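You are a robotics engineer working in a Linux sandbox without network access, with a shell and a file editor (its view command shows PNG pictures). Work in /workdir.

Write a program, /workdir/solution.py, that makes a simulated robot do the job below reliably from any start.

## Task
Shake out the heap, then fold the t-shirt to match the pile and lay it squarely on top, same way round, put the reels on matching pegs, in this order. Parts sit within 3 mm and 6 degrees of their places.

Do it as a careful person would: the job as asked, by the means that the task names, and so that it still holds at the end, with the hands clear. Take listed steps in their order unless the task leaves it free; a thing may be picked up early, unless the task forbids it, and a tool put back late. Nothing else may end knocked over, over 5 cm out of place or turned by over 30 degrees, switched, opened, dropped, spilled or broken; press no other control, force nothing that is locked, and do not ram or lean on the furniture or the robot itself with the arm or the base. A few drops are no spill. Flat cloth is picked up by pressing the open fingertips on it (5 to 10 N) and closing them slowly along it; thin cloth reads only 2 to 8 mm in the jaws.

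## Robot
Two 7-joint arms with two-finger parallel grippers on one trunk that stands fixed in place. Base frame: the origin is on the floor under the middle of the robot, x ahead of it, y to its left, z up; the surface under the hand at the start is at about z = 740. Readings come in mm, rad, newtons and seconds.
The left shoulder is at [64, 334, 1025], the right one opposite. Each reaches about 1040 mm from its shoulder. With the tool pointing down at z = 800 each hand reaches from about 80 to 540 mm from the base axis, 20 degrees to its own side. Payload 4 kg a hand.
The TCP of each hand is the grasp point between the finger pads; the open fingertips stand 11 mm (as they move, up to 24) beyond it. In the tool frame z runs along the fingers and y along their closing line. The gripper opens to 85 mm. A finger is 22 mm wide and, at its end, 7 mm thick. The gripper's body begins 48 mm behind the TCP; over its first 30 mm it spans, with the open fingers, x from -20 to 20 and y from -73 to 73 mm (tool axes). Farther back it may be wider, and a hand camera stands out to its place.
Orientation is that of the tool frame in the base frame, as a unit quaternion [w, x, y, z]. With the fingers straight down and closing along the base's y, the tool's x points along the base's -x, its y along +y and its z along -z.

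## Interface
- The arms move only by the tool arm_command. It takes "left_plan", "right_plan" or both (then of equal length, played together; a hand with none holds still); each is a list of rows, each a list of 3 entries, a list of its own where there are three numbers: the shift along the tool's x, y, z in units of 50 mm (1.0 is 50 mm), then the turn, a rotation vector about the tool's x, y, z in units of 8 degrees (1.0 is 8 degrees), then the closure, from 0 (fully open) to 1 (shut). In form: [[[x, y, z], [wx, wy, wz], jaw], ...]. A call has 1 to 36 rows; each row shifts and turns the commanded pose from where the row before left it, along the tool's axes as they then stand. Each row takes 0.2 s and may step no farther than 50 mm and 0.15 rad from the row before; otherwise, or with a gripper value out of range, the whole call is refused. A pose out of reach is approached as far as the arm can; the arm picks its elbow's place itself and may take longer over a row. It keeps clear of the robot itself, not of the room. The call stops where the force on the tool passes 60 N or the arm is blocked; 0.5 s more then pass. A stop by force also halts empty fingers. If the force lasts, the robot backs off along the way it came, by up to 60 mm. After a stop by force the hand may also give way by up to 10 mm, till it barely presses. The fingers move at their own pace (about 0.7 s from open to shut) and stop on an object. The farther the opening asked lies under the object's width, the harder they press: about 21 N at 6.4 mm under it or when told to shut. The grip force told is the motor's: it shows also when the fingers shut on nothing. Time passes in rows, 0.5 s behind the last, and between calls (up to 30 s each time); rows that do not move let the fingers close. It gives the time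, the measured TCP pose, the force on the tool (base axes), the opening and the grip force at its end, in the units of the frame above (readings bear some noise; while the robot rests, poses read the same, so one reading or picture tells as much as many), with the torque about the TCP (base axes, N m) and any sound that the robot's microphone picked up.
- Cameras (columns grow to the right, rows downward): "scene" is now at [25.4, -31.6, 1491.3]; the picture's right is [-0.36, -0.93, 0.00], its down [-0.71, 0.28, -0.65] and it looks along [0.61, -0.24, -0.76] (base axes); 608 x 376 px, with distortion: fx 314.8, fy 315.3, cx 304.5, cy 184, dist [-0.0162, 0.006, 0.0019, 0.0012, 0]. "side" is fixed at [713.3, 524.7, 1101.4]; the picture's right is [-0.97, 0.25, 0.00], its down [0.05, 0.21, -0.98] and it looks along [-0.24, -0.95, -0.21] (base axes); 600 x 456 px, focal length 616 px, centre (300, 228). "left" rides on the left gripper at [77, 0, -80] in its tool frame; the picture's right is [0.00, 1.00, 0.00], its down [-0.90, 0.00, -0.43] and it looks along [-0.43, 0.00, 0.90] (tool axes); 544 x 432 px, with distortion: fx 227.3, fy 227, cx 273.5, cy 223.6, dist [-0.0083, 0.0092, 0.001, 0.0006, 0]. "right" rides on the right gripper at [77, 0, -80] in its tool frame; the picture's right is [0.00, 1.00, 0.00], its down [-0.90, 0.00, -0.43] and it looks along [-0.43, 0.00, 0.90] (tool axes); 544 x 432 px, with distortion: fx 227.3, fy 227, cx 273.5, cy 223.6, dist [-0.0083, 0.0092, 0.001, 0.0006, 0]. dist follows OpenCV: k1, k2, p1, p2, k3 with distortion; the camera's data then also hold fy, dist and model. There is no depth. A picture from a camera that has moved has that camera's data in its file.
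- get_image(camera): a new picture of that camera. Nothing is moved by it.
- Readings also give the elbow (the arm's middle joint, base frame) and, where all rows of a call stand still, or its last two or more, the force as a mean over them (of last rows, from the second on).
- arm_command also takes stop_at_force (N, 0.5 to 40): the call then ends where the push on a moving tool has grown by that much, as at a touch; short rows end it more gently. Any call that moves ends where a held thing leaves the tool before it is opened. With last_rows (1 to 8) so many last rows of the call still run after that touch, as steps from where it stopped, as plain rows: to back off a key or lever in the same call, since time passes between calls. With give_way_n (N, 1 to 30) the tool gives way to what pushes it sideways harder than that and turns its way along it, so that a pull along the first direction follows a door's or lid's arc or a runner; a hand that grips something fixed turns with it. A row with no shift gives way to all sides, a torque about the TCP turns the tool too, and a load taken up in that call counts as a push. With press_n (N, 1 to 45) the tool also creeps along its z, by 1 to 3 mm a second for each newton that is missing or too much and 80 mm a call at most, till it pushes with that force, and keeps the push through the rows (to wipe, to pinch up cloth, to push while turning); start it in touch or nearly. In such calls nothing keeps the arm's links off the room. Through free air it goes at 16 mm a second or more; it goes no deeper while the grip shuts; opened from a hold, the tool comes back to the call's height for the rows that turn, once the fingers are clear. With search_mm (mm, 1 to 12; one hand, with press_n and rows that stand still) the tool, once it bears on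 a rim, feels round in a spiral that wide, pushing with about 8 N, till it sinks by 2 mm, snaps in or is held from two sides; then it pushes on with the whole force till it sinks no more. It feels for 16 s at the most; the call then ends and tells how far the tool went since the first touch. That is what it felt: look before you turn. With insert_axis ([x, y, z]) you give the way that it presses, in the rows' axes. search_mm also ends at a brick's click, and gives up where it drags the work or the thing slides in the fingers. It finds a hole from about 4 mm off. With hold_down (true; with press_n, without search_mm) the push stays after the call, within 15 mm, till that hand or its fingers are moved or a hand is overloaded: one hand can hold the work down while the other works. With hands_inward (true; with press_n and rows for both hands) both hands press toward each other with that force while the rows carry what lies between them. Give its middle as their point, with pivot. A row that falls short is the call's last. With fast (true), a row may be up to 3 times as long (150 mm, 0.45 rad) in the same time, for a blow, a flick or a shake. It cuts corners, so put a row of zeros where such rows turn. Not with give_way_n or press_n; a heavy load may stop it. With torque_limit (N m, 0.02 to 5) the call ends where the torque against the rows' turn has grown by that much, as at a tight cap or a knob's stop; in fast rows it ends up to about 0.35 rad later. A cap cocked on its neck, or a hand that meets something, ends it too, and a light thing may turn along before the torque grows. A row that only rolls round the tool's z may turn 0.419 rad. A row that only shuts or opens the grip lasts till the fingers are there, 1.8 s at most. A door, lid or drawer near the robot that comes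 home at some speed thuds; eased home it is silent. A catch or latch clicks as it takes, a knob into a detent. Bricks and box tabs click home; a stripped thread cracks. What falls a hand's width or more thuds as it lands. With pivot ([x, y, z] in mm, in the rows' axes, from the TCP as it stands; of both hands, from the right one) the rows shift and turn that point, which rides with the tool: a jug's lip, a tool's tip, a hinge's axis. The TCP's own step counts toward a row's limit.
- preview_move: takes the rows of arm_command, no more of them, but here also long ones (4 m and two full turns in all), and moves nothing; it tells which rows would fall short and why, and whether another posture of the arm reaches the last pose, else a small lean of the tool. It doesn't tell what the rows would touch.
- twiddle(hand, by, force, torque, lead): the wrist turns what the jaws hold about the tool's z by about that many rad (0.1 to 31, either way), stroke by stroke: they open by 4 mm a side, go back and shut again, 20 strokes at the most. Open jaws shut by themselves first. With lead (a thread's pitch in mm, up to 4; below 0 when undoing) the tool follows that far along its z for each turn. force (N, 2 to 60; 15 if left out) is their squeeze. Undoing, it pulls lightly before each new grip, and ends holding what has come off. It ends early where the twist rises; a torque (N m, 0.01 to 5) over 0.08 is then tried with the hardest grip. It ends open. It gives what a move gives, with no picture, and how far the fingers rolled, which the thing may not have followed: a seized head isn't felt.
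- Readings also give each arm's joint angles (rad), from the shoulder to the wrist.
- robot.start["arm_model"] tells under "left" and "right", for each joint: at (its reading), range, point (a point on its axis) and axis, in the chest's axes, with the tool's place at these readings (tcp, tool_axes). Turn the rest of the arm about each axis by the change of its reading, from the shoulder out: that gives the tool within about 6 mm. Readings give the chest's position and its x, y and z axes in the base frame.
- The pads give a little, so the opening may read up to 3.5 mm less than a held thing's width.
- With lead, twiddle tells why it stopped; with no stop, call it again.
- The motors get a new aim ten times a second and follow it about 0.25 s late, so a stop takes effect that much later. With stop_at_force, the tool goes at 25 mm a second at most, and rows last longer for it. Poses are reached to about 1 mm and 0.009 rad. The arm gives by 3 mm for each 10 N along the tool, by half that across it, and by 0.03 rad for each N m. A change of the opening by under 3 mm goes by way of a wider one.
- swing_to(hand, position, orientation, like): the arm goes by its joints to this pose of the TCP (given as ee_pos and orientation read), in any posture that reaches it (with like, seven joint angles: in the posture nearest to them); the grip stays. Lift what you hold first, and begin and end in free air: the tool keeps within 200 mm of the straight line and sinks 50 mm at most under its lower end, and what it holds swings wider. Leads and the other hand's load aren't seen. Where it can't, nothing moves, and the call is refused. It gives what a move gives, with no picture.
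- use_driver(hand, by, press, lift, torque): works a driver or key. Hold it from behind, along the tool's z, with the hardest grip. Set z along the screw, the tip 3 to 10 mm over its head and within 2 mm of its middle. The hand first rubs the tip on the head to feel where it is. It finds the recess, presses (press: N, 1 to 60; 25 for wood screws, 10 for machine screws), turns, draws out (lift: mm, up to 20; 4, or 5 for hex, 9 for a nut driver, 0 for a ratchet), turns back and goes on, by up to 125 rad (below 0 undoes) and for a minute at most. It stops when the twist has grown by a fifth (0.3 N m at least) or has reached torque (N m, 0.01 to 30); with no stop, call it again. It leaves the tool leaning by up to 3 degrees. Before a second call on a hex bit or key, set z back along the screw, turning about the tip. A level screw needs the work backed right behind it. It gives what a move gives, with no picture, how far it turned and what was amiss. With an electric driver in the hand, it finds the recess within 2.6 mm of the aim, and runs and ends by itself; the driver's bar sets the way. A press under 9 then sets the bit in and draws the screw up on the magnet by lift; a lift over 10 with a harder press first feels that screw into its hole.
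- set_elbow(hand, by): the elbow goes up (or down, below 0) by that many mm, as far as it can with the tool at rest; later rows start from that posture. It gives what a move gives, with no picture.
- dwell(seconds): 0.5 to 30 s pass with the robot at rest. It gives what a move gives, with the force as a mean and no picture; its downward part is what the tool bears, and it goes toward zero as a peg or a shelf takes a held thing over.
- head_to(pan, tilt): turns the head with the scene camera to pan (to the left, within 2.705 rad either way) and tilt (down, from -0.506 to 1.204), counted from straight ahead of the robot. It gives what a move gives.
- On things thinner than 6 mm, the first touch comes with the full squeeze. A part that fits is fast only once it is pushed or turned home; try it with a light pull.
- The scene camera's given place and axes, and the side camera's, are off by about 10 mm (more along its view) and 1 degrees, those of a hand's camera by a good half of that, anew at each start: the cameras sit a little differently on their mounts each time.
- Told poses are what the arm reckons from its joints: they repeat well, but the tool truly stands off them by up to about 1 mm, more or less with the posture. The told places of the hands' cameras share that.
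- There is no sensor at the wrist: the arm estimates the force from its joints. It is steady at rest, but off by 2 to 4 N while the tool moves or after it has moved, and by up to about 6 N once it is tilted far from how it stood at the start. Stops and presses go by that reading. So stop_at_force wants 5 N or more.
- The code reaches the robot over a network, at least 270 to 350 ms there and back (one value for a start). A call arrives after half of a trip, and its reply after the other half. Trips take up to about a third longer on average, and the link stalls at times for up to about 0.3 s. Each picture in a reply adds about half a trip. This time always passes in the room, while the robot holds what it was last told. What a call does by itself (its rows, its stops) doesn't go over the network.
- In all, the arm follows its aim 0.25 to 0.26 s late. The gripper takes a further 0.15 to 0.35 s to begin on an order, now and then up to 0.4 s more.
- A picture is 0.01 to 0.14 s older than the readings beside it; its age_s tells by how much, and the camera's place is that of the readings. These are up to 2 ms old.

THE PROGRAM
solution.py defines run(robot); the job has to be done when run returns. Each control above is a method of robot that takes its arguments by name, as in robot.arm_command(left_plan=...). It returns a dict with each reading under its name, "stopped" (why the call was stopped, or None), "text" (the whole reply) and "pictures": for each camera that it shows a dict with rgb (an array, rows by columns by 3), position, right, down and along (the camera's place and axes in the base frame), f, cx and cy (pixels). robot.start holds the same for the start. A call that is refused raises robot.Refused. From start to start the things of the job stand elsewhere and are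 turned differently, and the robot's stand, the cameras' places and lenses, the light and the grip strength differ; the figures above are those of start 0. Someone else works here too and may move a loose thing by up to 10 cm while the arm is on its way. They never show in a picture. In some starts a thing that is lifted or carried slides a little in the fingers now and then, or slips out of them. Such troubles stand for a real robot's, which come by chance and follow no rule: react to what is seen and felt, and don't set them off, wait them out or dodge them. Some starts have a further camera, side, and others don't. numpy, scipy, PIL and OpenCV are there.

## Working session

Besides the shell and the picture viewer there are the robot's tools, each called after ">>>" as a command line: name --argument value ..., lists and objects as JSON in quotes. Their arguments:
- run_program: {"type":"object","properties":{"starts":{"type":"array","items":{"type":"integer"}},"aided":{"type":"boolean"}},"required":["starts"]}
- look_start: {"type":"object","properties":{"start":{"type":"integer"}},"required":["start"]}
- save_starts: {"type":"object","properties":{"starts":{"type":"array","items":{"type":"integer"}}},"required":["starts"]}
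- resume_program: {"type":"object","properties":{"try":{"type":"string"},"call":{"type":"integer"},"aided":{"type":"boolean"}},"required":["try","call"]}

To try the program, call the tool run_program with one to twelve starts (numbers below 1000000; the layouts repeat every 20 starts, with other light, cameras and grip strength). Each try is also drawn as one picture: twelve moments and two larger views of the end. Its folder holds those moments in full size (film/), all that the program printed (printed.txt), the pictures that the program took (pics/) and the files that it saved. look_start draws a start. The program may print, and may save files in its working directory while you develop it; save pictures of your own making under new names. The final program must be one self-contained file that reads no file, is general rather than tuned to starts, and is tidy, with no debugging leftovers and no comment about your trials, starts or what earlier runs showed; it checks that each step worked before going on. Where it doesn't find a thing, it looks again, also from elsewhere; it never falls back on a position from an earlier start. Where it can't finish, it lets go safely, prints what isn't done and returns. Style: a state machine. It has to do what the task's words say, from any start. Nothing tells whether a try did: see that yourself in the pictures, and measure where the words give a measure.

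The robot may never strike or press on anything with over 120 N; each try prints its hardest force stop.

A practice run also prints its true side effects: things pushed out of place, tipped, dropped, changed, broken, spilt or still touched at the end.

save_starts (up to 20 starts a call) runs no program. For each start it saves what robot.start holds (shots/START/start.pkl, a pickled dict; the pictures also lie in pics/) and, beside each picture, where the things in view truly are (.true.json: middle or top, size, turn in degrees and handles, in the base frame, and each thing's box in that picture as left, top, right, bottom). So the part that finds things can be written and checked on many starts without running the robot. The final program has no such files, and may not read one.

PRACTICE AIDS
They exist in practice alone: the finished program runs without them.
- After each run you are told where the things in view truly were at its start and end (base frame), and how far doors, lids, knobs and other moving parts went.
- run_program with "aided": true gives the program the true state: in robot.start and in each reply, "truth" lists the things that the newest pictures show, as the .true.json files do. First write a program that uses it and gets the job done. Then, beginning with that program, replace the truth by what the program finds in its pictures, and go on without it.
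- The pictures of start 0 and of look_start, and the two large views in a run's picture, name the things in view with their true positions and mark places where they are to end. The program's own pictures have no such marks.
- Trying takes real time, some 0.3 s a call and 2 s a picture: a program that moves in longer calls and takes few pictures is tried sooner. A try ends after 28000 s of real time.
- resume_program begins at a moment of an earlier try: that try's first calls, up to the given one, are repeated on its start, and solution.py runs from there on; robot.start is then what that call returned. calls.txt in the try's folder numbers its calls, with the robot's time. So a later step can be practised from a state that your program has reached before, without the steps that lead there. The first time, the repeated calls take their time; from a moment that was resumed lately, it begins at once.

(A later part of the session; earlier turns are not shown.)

```bash
cd /workdir; cat src/f_reels.py src/g_job.py dev/hooks.py dev/exp12.py
```

```text
# ---------------------------------------------------------------------------------------------
# Putting reels on pegs
# ---------------------------------------------------------------------------------------------

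REEL_OPENING, GRIP_HEIGHT, GRIP_DEPTH = 48.0, 21.0, 12.0
SEATED_TOP = BOARD_TOP + REEL_HEIGHT
CARRY_RISE = BOARD_TOP + REEL_HEIGHT + 10 - TABLE


def reel_pose(place, foot, tilt, yaws):
    """Poses that hold an upright reel standing at this place and height, leaning along the yaw."""
    yaws = np.asarray(yaws, float)[..., None]
    poses = np.concatenate([vec(place, foot + GRIP_HEIGHT) + 0 * yaws, tilt * towards(yaws[..., 0]), yaws], -1)
    poses[..., :3] += GRIP_DEPTH * rotation_of(poses).apply([0, 0, 1])
    return poses


def plan_reel_grip(place, peg, others):
    """The lean and the yaws at both ends that keep the arm in reach and the fingers off other things."""
    best = None
    for tilt in (0, 8, -8, 15, -15, 19, -19, 24, -24):
        ends = []
        for end in (place, peg):
            yaws = bearing(end - SHOULDER[RIGHT][:2]) + np.arange(-130, 131, 10)
            cost = arm_shape(RIGHT, reel_pose(end, TABLE + CARRY_RISE, tilt, yaws))[1]
            near = others[length(others - end) > 12] - end
            for k, yaw in enumerate(yaws):
                outside = np.maximum(np.abs(turned(near, -yaw)) - (15, REEL_OPENING / 2 + 9), 0)
                cost[k] += (max(REEL_RADIUS + 7 - length(outside).min(initial=99), 0) / 2) ** 2
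            ends.append((yaws, cost))
        (picks, pick_cost), (puts, put_cost) = ends
        total = pick_cost[:, None] + put_cost + ((picks[:, None] - puts) / 50) ** 2 + (tilt / 15) ** 2
        i, j = np.unravel_index(np.argmin(total), total.shape)
        if best is None or total[i, j] < best[0]:
            best = total[i, j], tilt, picks[i], puts[j]
    return best[1:]


class ReelWork:
    """Finds pegs and reels and moves one reel at a time, with the right hand."""

    def __init__(self, arms, eyes):
        self.arms, self.eyes = arms, eyes
        self.middle = self.taken_from = None
        self.pegs = np.zeros((0, 3))
        self.reels = np.zeros((0, 3))

    def find_pegs(self):
        for place in [self.middle + (110, 0)] + SEARCH_PLACES:
            rough = peg_discs(self.eyes.look(RIGHT, vec(place, BOARD_TOP), 230), TABLE_GRID)
            if len(rough) < 2:
                continue
            board = vec(rough[:, :2].mean(0), BOARD_TOP)
            outward = bearing(board - SHOULDER[RIGHT])
            found = [peg_discs(self.eyes.look(RIGHT, board, 115, yaws=[outward + turn]), Grid.around(board, 170, 1.5))
                     for turn in (-25, 60)]
            self.pegs = merged(np.vstack(found), 8)
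            if len(self.pegs) >= len(rough):
                return
        raise Setback("the pegs were not found")

    def find_reels(self, wanted):
        """Looks for the reels that still stand on the table, from more places while hues are missing."""
        holes, views = np.zeros((0, 2)), []
        stances = [(self.middle, (0, -22)), (self.middle, (24, 0))] + [(p, (10, -10)) for p in SEARCH_PLACES]
        for count, (place, lean) in enumerate(stances):
            views.append(self.eyes.look(RIGHT, vec(place, REEL_TOP), 190, lean=lean))
            holes = np.vstack([holes, reel_holes(views[-1], TABLE_GRID)])
            places = [p for p in merged(holes, 14) if length(self.pegs[:, :2] - p).min() > 28]
            wool = [sum(wool_chroma(view, p) for view in views) for p in places]
            self.reels = np.reshape([vec(p, bearing(w)) for p, w in zip(places, wool)], (-1, 3))
            if count and all(self.reel_for(peg) is not None for peg in wanted):
                return

    def reel_for(self, peg):
        """The index of the reel whose hue is nearest to this peg's, and nearer to it than to any other."""
        gaps = np.abs(wrap(self.reels[:, None, 2] - self.pegs[:, 2]))
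        fitting = [k for k in np.argsort(gaps[:, peg]) if gaps[k].argmin() == peg and gaps[k, peg] < 25]
        return fitting[0] if fitting else None

    def hole_near(self, place, z, reach):
        holes = reel_holes(self.eyes.view(RIGHT), Grid.around(place, 45, 1.0), z, shaded=True)
        holes = holes[length(holes - place) < reach]
        return holes[0] if len(holes) else None

    def pick(self, index, peg):
        """Takes up a reel and brings it over the peg."""
        arms, place, target = self.arms, self.reels[index, :2], self.pegs[peg, :2]
        tilt, yaw, put_yaw = plan_reel_grip(place, target, np.vstack([self.reels, self.pegs])[:, :2])
        arms.travel(RIGHT, reel_pose(place, TABLE + 110, tilt, yaw))
        arms.move({RIGHT: reel_pose(place, TABLE + 48, tilt, yaw), "open": REEL_OPENING, "rows": 3})
        place = self.hole_near(place, REEL_TOP, 8)
        if place is None:
            raise Setback("the reel is not where it was")
        if arms.move({RIGHT: reel_pose(place, TABLE + 36, tilt, yaw)}, {RIGHT: reel_pose(place, TABLE, tilt, yaw)},
                     stop_at_force=8):
            raise Setback("the fingers met something beside the reel")
        arms.move({RIGHT: None, "open": 0, "rows": 2})
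        if abs(arms.width(RIGHT) - 2 * REEL_RADIUS + 2) > 4:
            raise Setback("the fingers did not close on the reel")
        self.reels = np.delete(self.reels, index, 0)
        self.taken_from = reel_pose(place, TABLE, tilt, yaw)
        if arms.move({RIGHT: reel_pose(place, TABLE + CARRY_RISE, tilt, yaw), "rows": 2},
                     {RIGHT: reel_pose(target, TABLE + CARRY_RISE, tilt, put_yaw)}):
            raise Setback("the reel was lost on the way")

    def put(self, peg):
        arms, target = self.arms, self.pegs[peg, :2]
        hole = self.hole_near(target, REEL_TOP + CARRY_RISE, 15)
        if hole is None:
            raise Setback("the reel does not show in the hand")
        above = arms.pose(RIGHT) + vec(target - hole, 0, 0, 0, 0)
        seated = above - vec(0, 0, TABLE + CARRY_RISE - BOARD_TOP - 0.5, 0, 0, 0)
        arms.move({RIGHT: above, "rows": 2}, {RIGHT: seated}, stop_at_force=8)
        if arms.pose(RIGHT)[2] > seated[2] + 16:
            down = arms.rotation(RIGHT).inv().apply([0, 0, -1]).tolist()
            arms.move({RIGHT: None, "rows": 3}, press_n=8, search_mm=6, insert_axis=down)
        if arms.pose(RIGHT)[2] > seated[2] + 16:
            raise Setback("the reel did not go onto its peg")
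        self.let_go()

    def put_back(self):
        """Sets a reel that is still in the hand down where it stood, and frees the hand."""
        arms = self.arms
        if self.taken_from is not None and arms.opening[RIGHT] == 0 and arms.width(RIGHT) > 25:
            here = arms.pose(RIGHT)
            above = self.taken_from + vec(0, 0, CARRY_RISE + 10, 0, 0, 0)
            arms.move({RIGHT: vec(here[:2], above[2], here[3:])}, {RIGHT: above})
            arms.move({RIGHT: self.taken_from}, stop_at_force=6)
        self.let_go()

    def let_go(self):
        self.taken_from = None
        self.arms.set_opening([RIGHT], REEL_OPENING - 4)
        self.arms.move({**shifted(self.arms.poses([RIGHT]), 0, 0, 62), "rows": 3})


def merged(rows, reach):
    """Averages the rows whose first two entries lie within reach of each other."""
    groups = []
    for row in rows:
        group = next((g for g in groups if length(g[0][:2] - row[:2]) < reach), None)
        if group is None:
            groups.append([row])
        else:
            group.append(row)
    return np.reshape([np.median(group, 0) for group in groups], (-1, rows.shape[1]))


# ---------------------------------------------------------------------------------------------
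# The job as a state machine
# ---------------------------------------------------------------------------------------------

MOST_SHAKES, MOST_SETBACKS = 36, 14


class Job:
    """Each state does one step, checks it and returns the next state."""

    def __init__(self, robot):
        self.arms = Arms(robot)
        self.eyes = Eyes(self.arms)
        self.shirt = ShirtWork(self.arms, self.eyes)
        self.reels = ReelWork(self.arms, self.eyes)
        self.shakes = self.blind_shakes = self.hem_shakes = self.setbacks = 0
        self.empty_pegs = []
        self.recovery = self.prepare
        self.undone = ["shaking out the heap", "folding the t-shirt", "laying it on the pile",
                       "putting the reels on their pegs"]
        self.steps_done = 0

    def run(self):
        state = self.prepare
        while state:
            try:
                state = state()
            except (Setback, self.arms.robot.Refused) as setback:
                print("Setback:", setback)
                self.setbacks += 1
                state = self.recovery if self.setbacks < MOST_SETBACKS else None
        self.finish()

    def prepare(self):
        self.arms.rest(LEFT)
        self.reels.middle = self.eyes.calibrate()
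        self.shirt.find_pile_and_heap()
        return self.survey_shirt

    def survey_shirt(self):
        self.steps_done, self.recovery = 0, self.drop_shirt
        self.shirt.survey()
        if self.shirt.frame:
            return self.fold_sides
        self.shakes += 1
        if self.shakes > MOST_SHAKES:
            return None
        return self.lay_flat if self.shirt.hem is not None and self.hem_shakes < 3 else self.shake_out

    def shake_out(self):
        """Takes the shirt by the corner that hung lowest, in rounds that begin afresh at its top."""
        shirt = self.shirt
        turn = self.blind_shakes % 7
        self.blind_shakes += 1
        self.hem_shakes = 0
        tip = shirt.lowest_tip()
        other = farthest(shirt.outline, tip)
        if turn == 0 and area(shirt.outline) < 55000:
            shirt.shake_by_top()
        elif turn in (1, 6) or length(other - tip) < 345:
            shirt.shake_by_one_tip(tip)
        else:
            shirt.shake_by_two_tips(np.array([tip, other]))
        return self.survey_shirt

    def lay_flat(self):
        self.blind_shakes = 2
        self.hem_shakes += 1
        self.shirt.hang_by_hem(shaking=self.hem_shakes > 1)
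        return self.survey_shirt

    def fold_sides(self):
        self.steps_done, self.hem_shakes, self.blind_shakes = 1, 0, 0
        self.shirt.fold_side(1)
        self.shirt.fold_side(-1)
        return self.fold_across

    def fold_across(self):
        self.shirt.fold_across()
        self.shirt.measure_packet()
        return self.stack

    def stack(self):
        self.steps_done = 2
        if not self.shirt.measure_pile(self.shirt.pile.place(PILE_LENGTH / 2, 0)):
            self.shirt.find_pile_and_heap()
        self.shirt.stack()
        return self.check_stack

    def check_stack(self):
        self.shirt.view_of_pile(self.shirt.pile.place(PILE_LENGTH / 2, 0))
        return self.find_pegs

    def drop_shirt(self):
        holding = [hand for hand in HANDS if self.arms.opening[hand] == 0]
        if holding:
            self.shirt.release(holding, 60)
        self.shirt.held = []
        return self.survey_shirt

    def find_pegs(self):
        self.steps_done, self.recovery = 3, self.find_pegs
        self.reels.find_pegs()
        self.empty_pegs = list(np.argsort(-length(self.reels.pegs[:, :2] - SHOULDER[RIGHT][:2])))
        return self.find_reels

    def find_reels(self):
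        self.recovery = self.put_reel_back
        self.reels.find_reels(self.empty_pegs)
        return self.move_reel

    def move_reel(self):
        peg = self.empty_pegs[0]
        reel = self.reels.reel_for(peg)
        if reel is None:
            self.empty_pegs.append(self.empty_pegs.pop(0))
            raise Setback("a reel was not found")
        self.reels.pick(reel, peg)
        self.reels.put(peg)
        self.empty_pegs.pop(0)
        return self.move_reel if self.empty_pegs else self.check_reels

    def put_reel_back(self):
        self.reels.put_back()
        return self.find_reels

    def check_reels(self):
        self.eyes.look(RIGHT, vec(self.reels.pegs[:, :2].mean(0), SEATED_TOP), 130)
        self.steps_done = 4
        return None

    def finish(self):
        self.arms.rest(LEFT, RIGHT)
        if self.steps_done < len(self.undone):
            print("Not done:", ", ".join(self.undone[self.steps_done:]))


def run(robot):
    Job(robot).run()
import os, re, time, pickle
START=int((re.search(r'start(\d+)',os.getcwd()) or [0,0])[1])
CALLS=[]
def log(*a):
    with open('log.txt','a') as f: print(*a,file=f)
def swivel(h,r):
    q=r[h+'_orientation']; w=np.array(r[h+'_ee_pos'])-Rotation.from_quat([*q[1:],q[0]]).apply([0,0,310])-SHOULDER[h]; a=unit(w); up=unit(vec(0,0,1)-a*a[2]); e=np.array(r[h+'_elbow'])-SHOULDER[h]
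    return np.degrees(np.arctan2(e@np.cross(up,a),e@up))
class Spy:
    cloth=True
    def __init__(s,robot):
        s._r=robot; s.start=robot.start; s.Refused=robot.Refused; s.n=0; s.k=0; s.t0=time.time(); s.last=robot.start; s.truth=robot.start.get('truth'); s.tag=''
    def shirt(s):
        t=[t for t in s.truth or [] if 'mended' in t['name']]
        return t[0] if t else None
    def __getattr__(s,name):
        def call(**k):
            import sys
            fr=sys._getframe(1); names=[]
            while fr and len(names)<3:
                if fr.f_code.co_name not in('move','<lambda>','run'): names.append(fr.f_code.co_name)
                fr=fr.f_back
            c0=time.process_time()
            try: r=getattr(s._r,name)(**k)
            except s.Refused as e:
                log('REFUSED',name,str(e)[:300]); raise
            s.n+=1; s.truth=r.get('truth') or s.truth
            if name=='get_image':
                s.k+=1; cam=k['camera']; fn=f'p{s.k:02d}_{cam}_{s.tag or names[-1]}.pkl'
                CALLS.append(None); pickle.dump(dict(pic=r['pictures'][cam],truth=s.truth,r={k:v for k,v in s.last.items() if k not in('pictures','arm_model')}),open(fn,'wb'))
                log(f'#{s.n}',fn); return r
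            if name=='preview_move': return r
            CALLS.append((name,k,{x:v for x,v in r.items() if x not in('pictures','arm_model')})); pickle.dump(CALLS,open('calls.pk','wb')) if len(CALLS)%10==0 else 0
            s.last=r; f=lambda v:','.join(str(int(round(x))) for x in v); t=s.shirt() if s.cloth else None
            hs=[h for h in('left','right') if h+'_plan' in k or k.get('hand')==h]
            log(f"#{s.n} t={r['clock']} R{time.time()-s.t0:.0f} {'<'.join(names[:2])}",*[f"{h[0]}:{f(r[h+'_ee_pos'])} w{r[h+'_grip_width']} F{f(r[h+'_contact_force'])} e{swivel(h,r):.0f}" for h in hs],(r['stopped'] or '')[:90].replace('the force on the tool changed','F'),*[l[:260] for l in r['text'].split('\n') if 'reach' in l or 'sound' in l or 'meet' in l],
                ('| '+' '.join(f(p) for p in t['own_corners']+[t['neck']])+f" o{t['lies_open']} z{t['top_z']:.0f}") if t else '')
            return r
        return call
MOST_SHAKES,MOST_SETBACKS=9,5
def wrapm(cls,name):
    f=getattr(cls,name)
    def g(self,*a,**k):
        log('=='+name,*[np.round(x).astype(int).tolist() for x in a if isinstance(x,np.ndarray)]); SPY.tag=name
        try: return f(self,*a,**k)
        except Setback as x: log('SETBACK',x); raise
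    setattr(cls,name,g)
V=START%4
_stack=ShirtWork.stack
def stack(w):
    a=w.arms; P=w.pile; log('VAR',V,'pile',P.place(97.5,0).round(),round(P.angle),'packet',np.ptp(w.frame.local(w.outline),axis=0).round())
    _stack(w,drape=22 if START%8<4 else 8,sweep=45 if V!=3 else 20); log('LAID',SPY.shirt())
    w.view_of_pile(P.place(97.5,0))
    if V>0:
        w.press([P.place(165,-62),P.place(165,62)],P.angle,26,PILE_TOP,HANDS); SPY.tag='pressed'; w.view_of_pile(P.place(97.5,0))
    SPY.tag='side'; c=vec(P.place(97,0),790); w.eyes.look(RIGHT,c,170,yaws=[P.angle-90],lean=62*towards(P.angle-90))
    log('END',SPY.shirt(),[(t['centre'],t['yaw']) for t in SPY.truth or [] if 'folded' in t['name']]); SPY.cloth=False
ShirtWork.stack=stack
_across=ShirtWork.fold_across
def fold_across(w):
    f=w.frame
    if START%2: [w.press([f.place(d,0)],f.angle+90,52,TABLE,[RIGHT]) for d in (75,120)]; SPY.tag='patted'; w.look_at_shirt(330)
    SPY.tag='across'; _across(w)
ShirtWork.fold_across=fold_across
for n in 'shake_by_top shake_by_one_tip shake_by_two_tips hang_by_hem fold_side fold_across measure_packet stack'.split(): wrapm(ShirtWork,n)
for n in 'find_pegs find_reels pick put put_back'.split(): wrapm(ReelWork,n)
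def run(robot):
    global SPY
    SPY=Spy(robot); j=Job(SPY)
    _c=j.eyes.calibrate
    def cal():
        m=_c(); pickle.dump(j.eyes.mounts[RIGHT],open('mount.pkl','wb')); return m
    j.eyes.calibrate=cal; j.run()
    log('REELS',j.reels.pegs.round(1).tolist(),[(t['name'][:3],t['centre'],t['tilt']) for t in SPY.truth if 'reel' in t['name']])
```

```bash
cd /workdir/runs; for s in 40 41 43 45 47 48 49 51 52 54 56 59; do echo "--- $s"; grep -E '^==|SETBACK|VAR|REFUSED' 012_start$s/log.txt | grep -v -E '==(pick|put$)' | cut -c1-110 | tr '\n' ';' | sed 's/==//g; s/shake_by_//g'; echo; done; cat ../dev/crop.py ../dev/m.py ../dev/P.py
```

```text
--- 40
top;one_tip [394, -128];two_tips [[590, -246], [282, 48]];hang_by_hem;hang_by_hem;fold_side;fold_side;fold_across;measure_packet;stack;VAR 0 pile [427. 273.] -158 packet [189. 186.];find_pegs;find_reels;
--- 41
top;one_tip [422, -126];two_tips [[574, -280], [298, 58]];two_tips [[594, -200], [314, 148]];hang_by_hem;fold_side;fold_side;fold_across;measure_packet;stack;VAR 1 pile [440. 272.] -178 packet [192. 171.];find_pegs;find_reels;
--- 43
top;one_tip [482, -48];two_tips [[544, -258], [286, 44]];two_tips [[506, 16], [320, -308]];one_tip [522, -102];two_tips [[550, -226], [302, 60]];hang_by_hem;hang_by_hem;fold_side;fold_side;fold_across;measure_packet;SETBACK the folded shirt does not match the pile;top;
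--- 45
top;one_tip [406, -116];two_tips [[606, -230], [300, 88]];two_tips [[592, -172], [310, 170]];hang_by_hem;fold_side;fold_side;fold_across;measure_packet;stack;VAR 1 pile [644. 298.] -152 packet [196. 188.];find_pegs;find_reels;
--- 47
top;one_tip [418, -116];two_tips [[612, -248], [302, 48]];hang_by_hem;fold_side;fold_side;fold_across;measure_packet;SETBACK the folded shirt does not match the pile;top;one_tip [448, -200];two_tips [[636, -192], [292, 44]];two_tips [[498, -246], [296, 102]];two_tips [[516, -238], [328, 94]];
--- 48
top;one_tip [422, -70];two_tips [[610, -168], [292, 94]];two_tips [[534, -224], [298, 148]];hang_by_hem;fold_side;fold_side;fold_across;measure_packet;stack;VAR 0 pile [668. 367.] 165 packet [192. 178.];find_pegs;find_reels;SETBACK the reel is not where it was;put_back;find_reels;
--- 49
top;one_tip [418, -96];two_tips [[580, -204], [308, 90]];one_tip [510, -88];two_tips [[574, -210], [302, 90]];two_tips [[542, -140], [312, 162]];hang_by_hem;hang_by_hem;hang_by_hem;
--- 51
top;one_tip [386, -76];two_tips [[618, -220], [306, 96]];hang_by_hem;hang_by_hem;fold_side;fold_side;fold_across;measure_packet;stack;VAR 3 pile [555. 328.] 160 packet [193. 173.];find_pegs;find_reels;SETBACK the reel is not where it was;put_back;find_reels;SETBACK the reel did not go onto its peg;put_back;find_reels;put_back;find_reels;SETBACK the reel did not go onto its peg;put_back;find_reels;SETBACK the reel did not go onto its peg;
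--- 52
top;one_tip [428, -78];two_tips [[506, -254], [292, 96]];hang_by_hem;fold_side;fold_side;fold_across;measure_packet;stack;VAR 0 pile [663. 350.] -178 packet [193. 184.];find_pegs;find_reels;
--- 54
top;one_tip [432, -74];two_tips [[574, -248], [302, 86]];hang_by_hem;hang_by_hem;fold_side;fold_side;fold_across;measure_packet;stack;VAR 2 pile [572. 339.] -155 packet [193. 172.];find_pegs;find_reels;SETBACK the reel is not where it was;put_back;find_reels;
--- 56
top;one_tip [464, -44];two_tips [[576, -206], [282, 88]];one_tip [500, -58];two_tips [[646, -170], [286, 88]];two_tips [[530, -162], [306, 180]];hang_by_hem;hang_by_hem;hang_by_hem;
--- 59
top;one_tip [364, -84];two_tips [[602, -180], [282, 92]];two_tips [[576, -106], [312, 176]];hang_by_hem;hang_by_hem;fold_side;fold_side;SETBACK a side of the shirt did not fold in;two_tips [[696, 26], [312, -110]];one_tip [500, -178];two_tips [[550, -266], [298, 90]];
from P import *
# crop.py out cols size span files : crops round the shirt (truth centre), span in mm
out,cols,n,span=sys.argv[1],int(sys.argv[2]),int(sys.argv[3]),float(sys.argv[4]); ims=[]
for f in sys.argv[5:]:
    d=load(f); v=View(d['pic']); t=tr(d,'mended'); c=np.array(t[0]['centre']) if t else vec(500,0,800); u=v.pixels(c); s=n/(v.focal[0]*span/length(c-v.place))
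    im=cv2.warpAffine(v.rgb,np.array([[s,0,n/2-s*u[0]],[0,s,n/2-s*u[1]]]),(n,n),flags=cv2.INTER_CUBIC)
    im=np.clip(im.astype(float)*150/np.percentile(im,75).clip(60),0,255).astype(np.uint8)
    cv2.putText(im,f.split('start')[1].split('_')[0],(3,12),0,0.45,(255,255,0)); ims.append(im)
mosaic(ims,cols,out)
from P import *
# m.py out cols res x0:x1:y0:y1 files  (ortho views of right-hand pictures, mount taken from the run)
import os
out,cols,res=sys.argv[1],int(sys.argv[2]),float(sys.argv[3]); x0,x1,y0,y1=map(float,sys.argv[4].split(':')[:4]); ims=[]
for f in sys.argv[5:]:
    d=load(f); mf=os.path.dirname(f)+'/mount.pkl'; g=Grid((x0,y0),(x1,y1),res)
    if '_right_' in f:
        v=View(d['pic'],load(mf) if os.path.exists(mf) else np.zeros(6)); im=np.ascontiguousarray(v.plan(v.rgb,g,746)[::-1,::-1]); px=lambda p:(int((y1-p[1])/res),int((x1-p[0])/res))
    else:
        v=View(d['pic']); t=tr(d,'mended'); c=np.array(t[0]['centre']) if t else vec(500,0,800); u=v.pixels(c); h,w=g.shape; s=w/(v.focal[0]*480/length(c-v.place))
        im=cv2.warpAffine(v.rgb,np.array([[s,0,w/2-s*u[0]],[0,s,h/2-s*u[1]]]),(w,h),flags=cv2.INTER_CUBIC); px=lambda p:tuple(((v.pixels(np.array(p))-u)*s+(w/2,h/2)).astype(int).tolist())
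    im=np.clip(im.astype(float)*150/np.percentile(im,75).clip(60),0,255).astype(np.uint8)
    for t in tr(d,'mended'):
        for p,n in zip(t['own_corners'],'HhSs'): cv2.circle(im,px(p),2,(255,0,0),-1)
    cv2.putText(im,f.split('start')[1].split('_')[0],(3,12),0,0.45,(255,255,0)); ims.append(im)
mosaic(ims,cols,out)
import glob,pickle,time,sys
for f in sorted(glob.glob('/workdir/src/[a-z]_*.py')): exec(compile(open(f).read(),f,'exec'))
def load(f): return pickle.load(open(glob.glob(f)[0] if '*' in f else f,'rb'))
def tr(d,name): return [t for t in d['truth'] or [] if name in t['name']]
def mosaic(ims,cols,out):
    h=max(i.shape[0] for i in ims); w=max(i.shape[1] for i in ims); o=np.zeros((h*((len(ims)-1)//cols+1),w*cols,3),np.uint8)
    for k,i in enumerate(ims): o[k//cols*h:k//cols*h+i.shape[0],k%cols*w:k%cols*w+i.shape[1]]=i
    cv2.imwrite(out,o[:,:,::-1])
```

```bash
cd /workdir/runs; ls 012_start40 | tr '\n' ' '; ls 012_start40/film; grep -E 'END|LAID' 012_start*/log.txt | cut -c1-900 | head -4
```

```text
calls.pk calls.txt film film.png log.txt mount.pkl p01_right_calibrate.pkl p02_right_calibrate.pkl p03_right_calibrate.pkl p04_right_calibrate.pkl p05_right_calibrate.pkl p06_scene_prepare.pkl p07_right_view_of_pile.pkl p08_right_look_at_shirt.pkl p09_right_shake_by_top.pkl p10_right_shake_by_one_tip.pkl p11_right_shake_by_two_tips.pkl p12_right_shake_by_two_tips.pkl p13_scene_hang_by_hem.pkl p14_right_hang_by_hem.pkl p15_scene_hang_by_hem.pkl p16_right_hang_by_hem.pkl p17_right_fold_side.pkl p18_right_fold_side.pkl p19_right_measure_packet.pkl p20_right_measure_packet.pkl p21_right_stack.pkl p22_right_side.pkl p23_right_side.pkl p24_right_find_pegs.pkl p25_right_find_pegs.pkl p26_right_find_pegs.pkl p27_right_find_reels.pkl p28_right_find_reels.pkl p29_right_pick.pkl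 p30_right_put.pkl p31_right_pick.pkl p32_right_put.pkl p33_right_pick.pkl p34_right_put.pkl p35_right_pick.pkl p36_right_put.pkl p37_right_pick.pkl p38_right_put.pkl p39_right_pick.pkl p40_right_put.pkl p41_right_put.pkl pics printed.txt solution.py 00_0s.png
01_30s.png
02_51s.png
03_86s.png
04_115s.png
05_148s.png
06_186s.png
07_230s.png
08_276s.png
09_388s.png
10_489s.png
11_596s.png
012_start40/log.txt:LAID {'name': 'mended teal t-shirt', 'centre': [418.0, 279.0, 794.0], 'corners': [[309.0, 322.0, 796.0], [373.0, 167.0, 798.0], [531.0, 212.0, 788.0], [460.0, 394.0, 802.0]], 'top_z': 815.0, 'own_corners': [[488.0, 367.0, 788.0], [527.0, 249.0, 789.0], [467.0, 254.0, 785.0], [388.0, 323.0, 795.0]], 'lies_open': 0.29, 'neck': [503.0, 325.0, 783.0]}
012_start40/log.txt:END {'name': 'mended teal t-shirt', 'centre': [418.0, 279.0, 794.0], 'corners': [[309.0, 322.0, 796.0], [373.0, 167.0, 798.0], [531.0, 212.0, 788.0], [460.0, 394.0, 802.0]], 'top_z': 815.0, 'own_corners': [[488.0, 367.0, 788.0], [527.0, 249.0, 789.0], [467.0, 254.0, 785.0], [388.0, 323.0, 795.0]], 'lies_open': 0.29, 'neck': [503.0, 325.0, 783.0]} [([426.0, 275.0, 770.0], -67.0), ([428.0, 286.0, 750.0], -70.0)]
012_start41/log.txt:LAID {'name': 'mended teal t-shirt', 'centre': [434.0, 271.0, 794.0], 'corners': [[346.0, 341.0, 791.0], [345.0, 193.0, 797.0], [520.0, 182.0, 796.0], [519.0, 360.0, 798.0]], 'top_z': 812.0, 'own_corners': [[520.0, 308.0, 788.0], [527.0, 228.0, 790.0], [457.0, 227.0, 792.0], [472.0, 325.0, 797.0]], 'lies_open': 0.28, 'neck': [529.0, 257.0, 784.0]}
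012_start41/log.txt:END {'name': 'mended teal t-shirt', 'centre': [434.0, 271.0, 793.0], 'corners': [[346.0, 193.0, 786.0], [513.0, 177.0, 793.0], [517.0, 362.0, 799.0], [345.0, 341.0, 790.0]], 'top_z': 811.0, 'own_corners': [[519.0, 308.0, 788.0], [527.0, 230.0, 790.0], [457.0, 227.0, 792.0], [471.0, 325.0, 798.0]], 'lies_open': 0.28, 'neck': [529.0, 259.0, 786.0]} [([437.0, 274.0, 770.0], -86.0), ([443.0, 280.0, 750.0], -89.0)]
```

```bash
cd /workdir/dev; F=""; for s in 40 41 45 48 51 52 54; do a=$(ls ../runs/012_start$s/p*_right_measure_packet.pkl | head -1); b=$(ls ../runs/012_start$s/p*_right_stack.pkl | tail -1); c=$(ls ../runs/012_start$s/p*_right_pressed.pkl 2>/dev/null| tail -1); d=$(ls ../runs/012_start$s/p*_right_side.pkl | head -1); F="$F $a $b ${c:-$b} $d"; done; python3 crop.py ../v/a.png 8 240 290 $F
```

```text
(no output)
```

View /workdir/v/a.png

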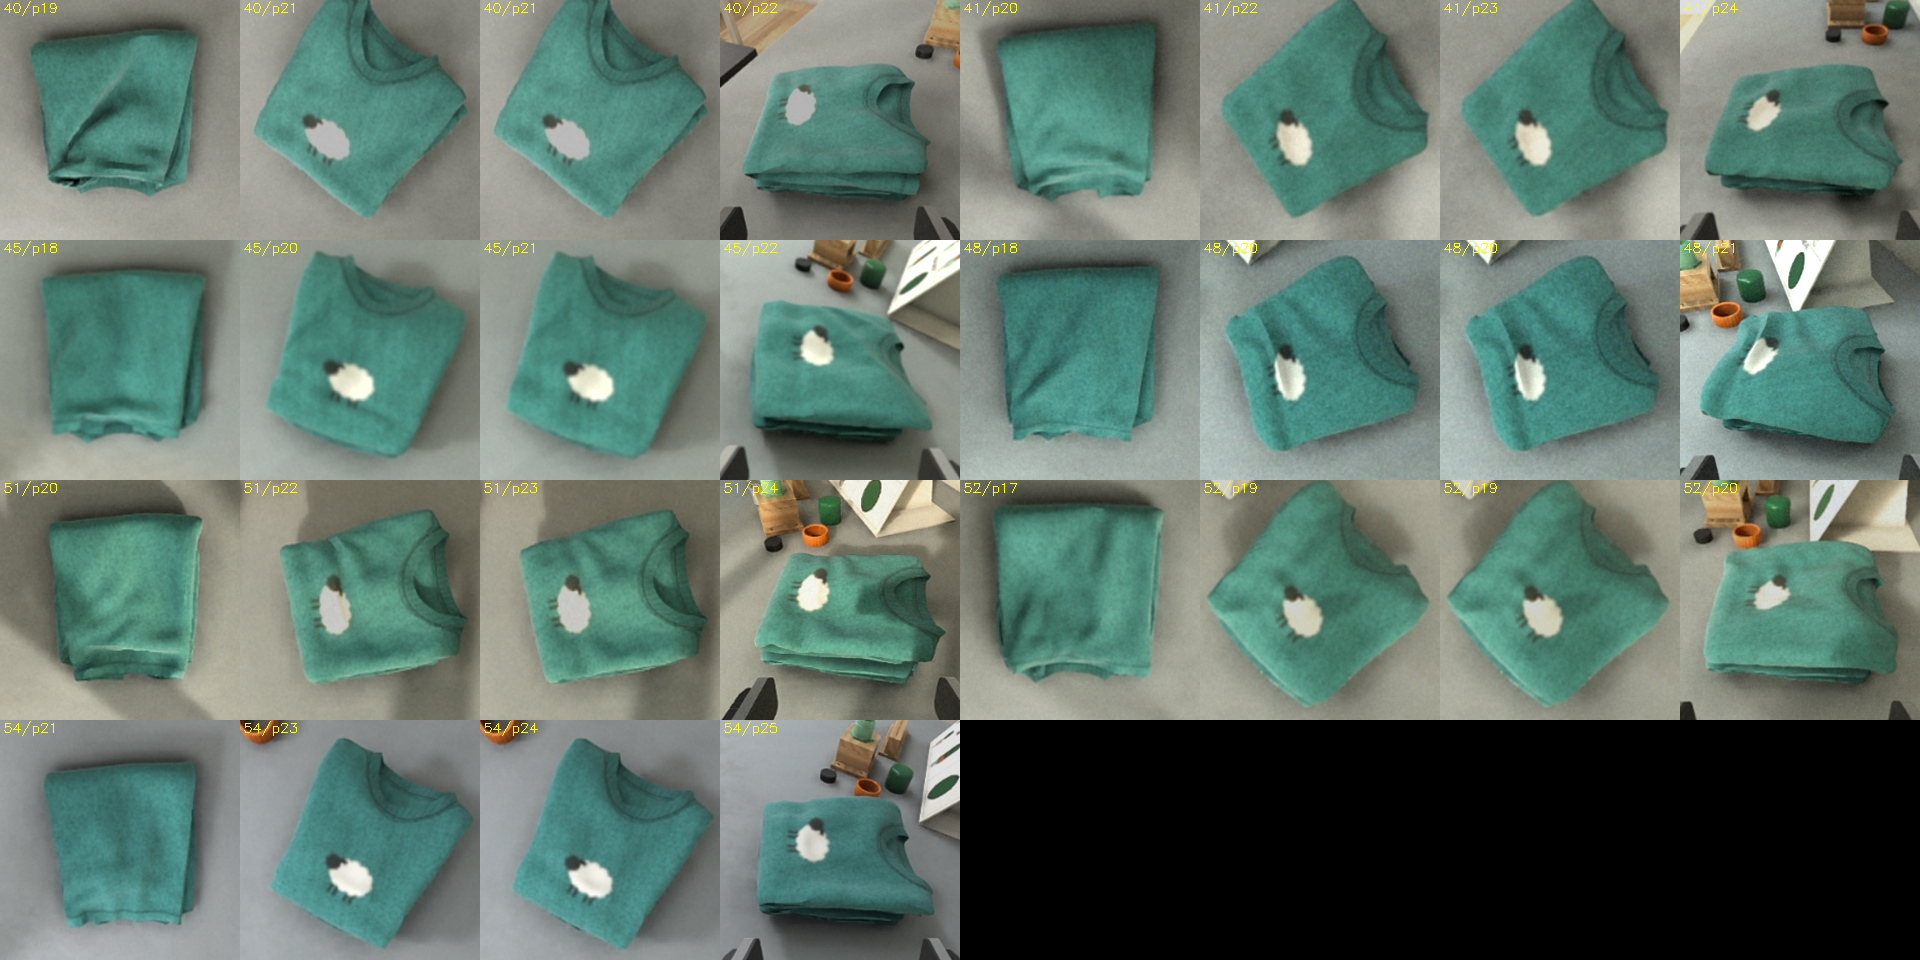

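```bash
cd /workdir/dev; F=""; for s in 43 47 59; do F="$F $(ls ../runs/012_start$s/p*_right_hang_by_hem.pkl | tail -1) $(ls ../runs/012_start$s/p*_right_fold_side.pkl) $(ls ../runs/012_start$s/p*_right_patted.pkl 2>/dev/null) $(ls ../runs/012_start$s/p*_right_measure_packet.pkl 2>/dev/null)"; done; python3 m.py ../v/a.png 5 1.4 240:760:-330:200 $F;  F=""; for s in 49 56; do F="$F $(ls ../runs/012_start$s/p*_right_shake_by_two_tips.pkl | tail -1) $(ls ../runs/012_start$s/p*_right_hang_by_hem.pkl)"; done; python3 m.py ../v/b.png 5 1.6 200:780:-350:250 $F
```

```text
(no output)
```

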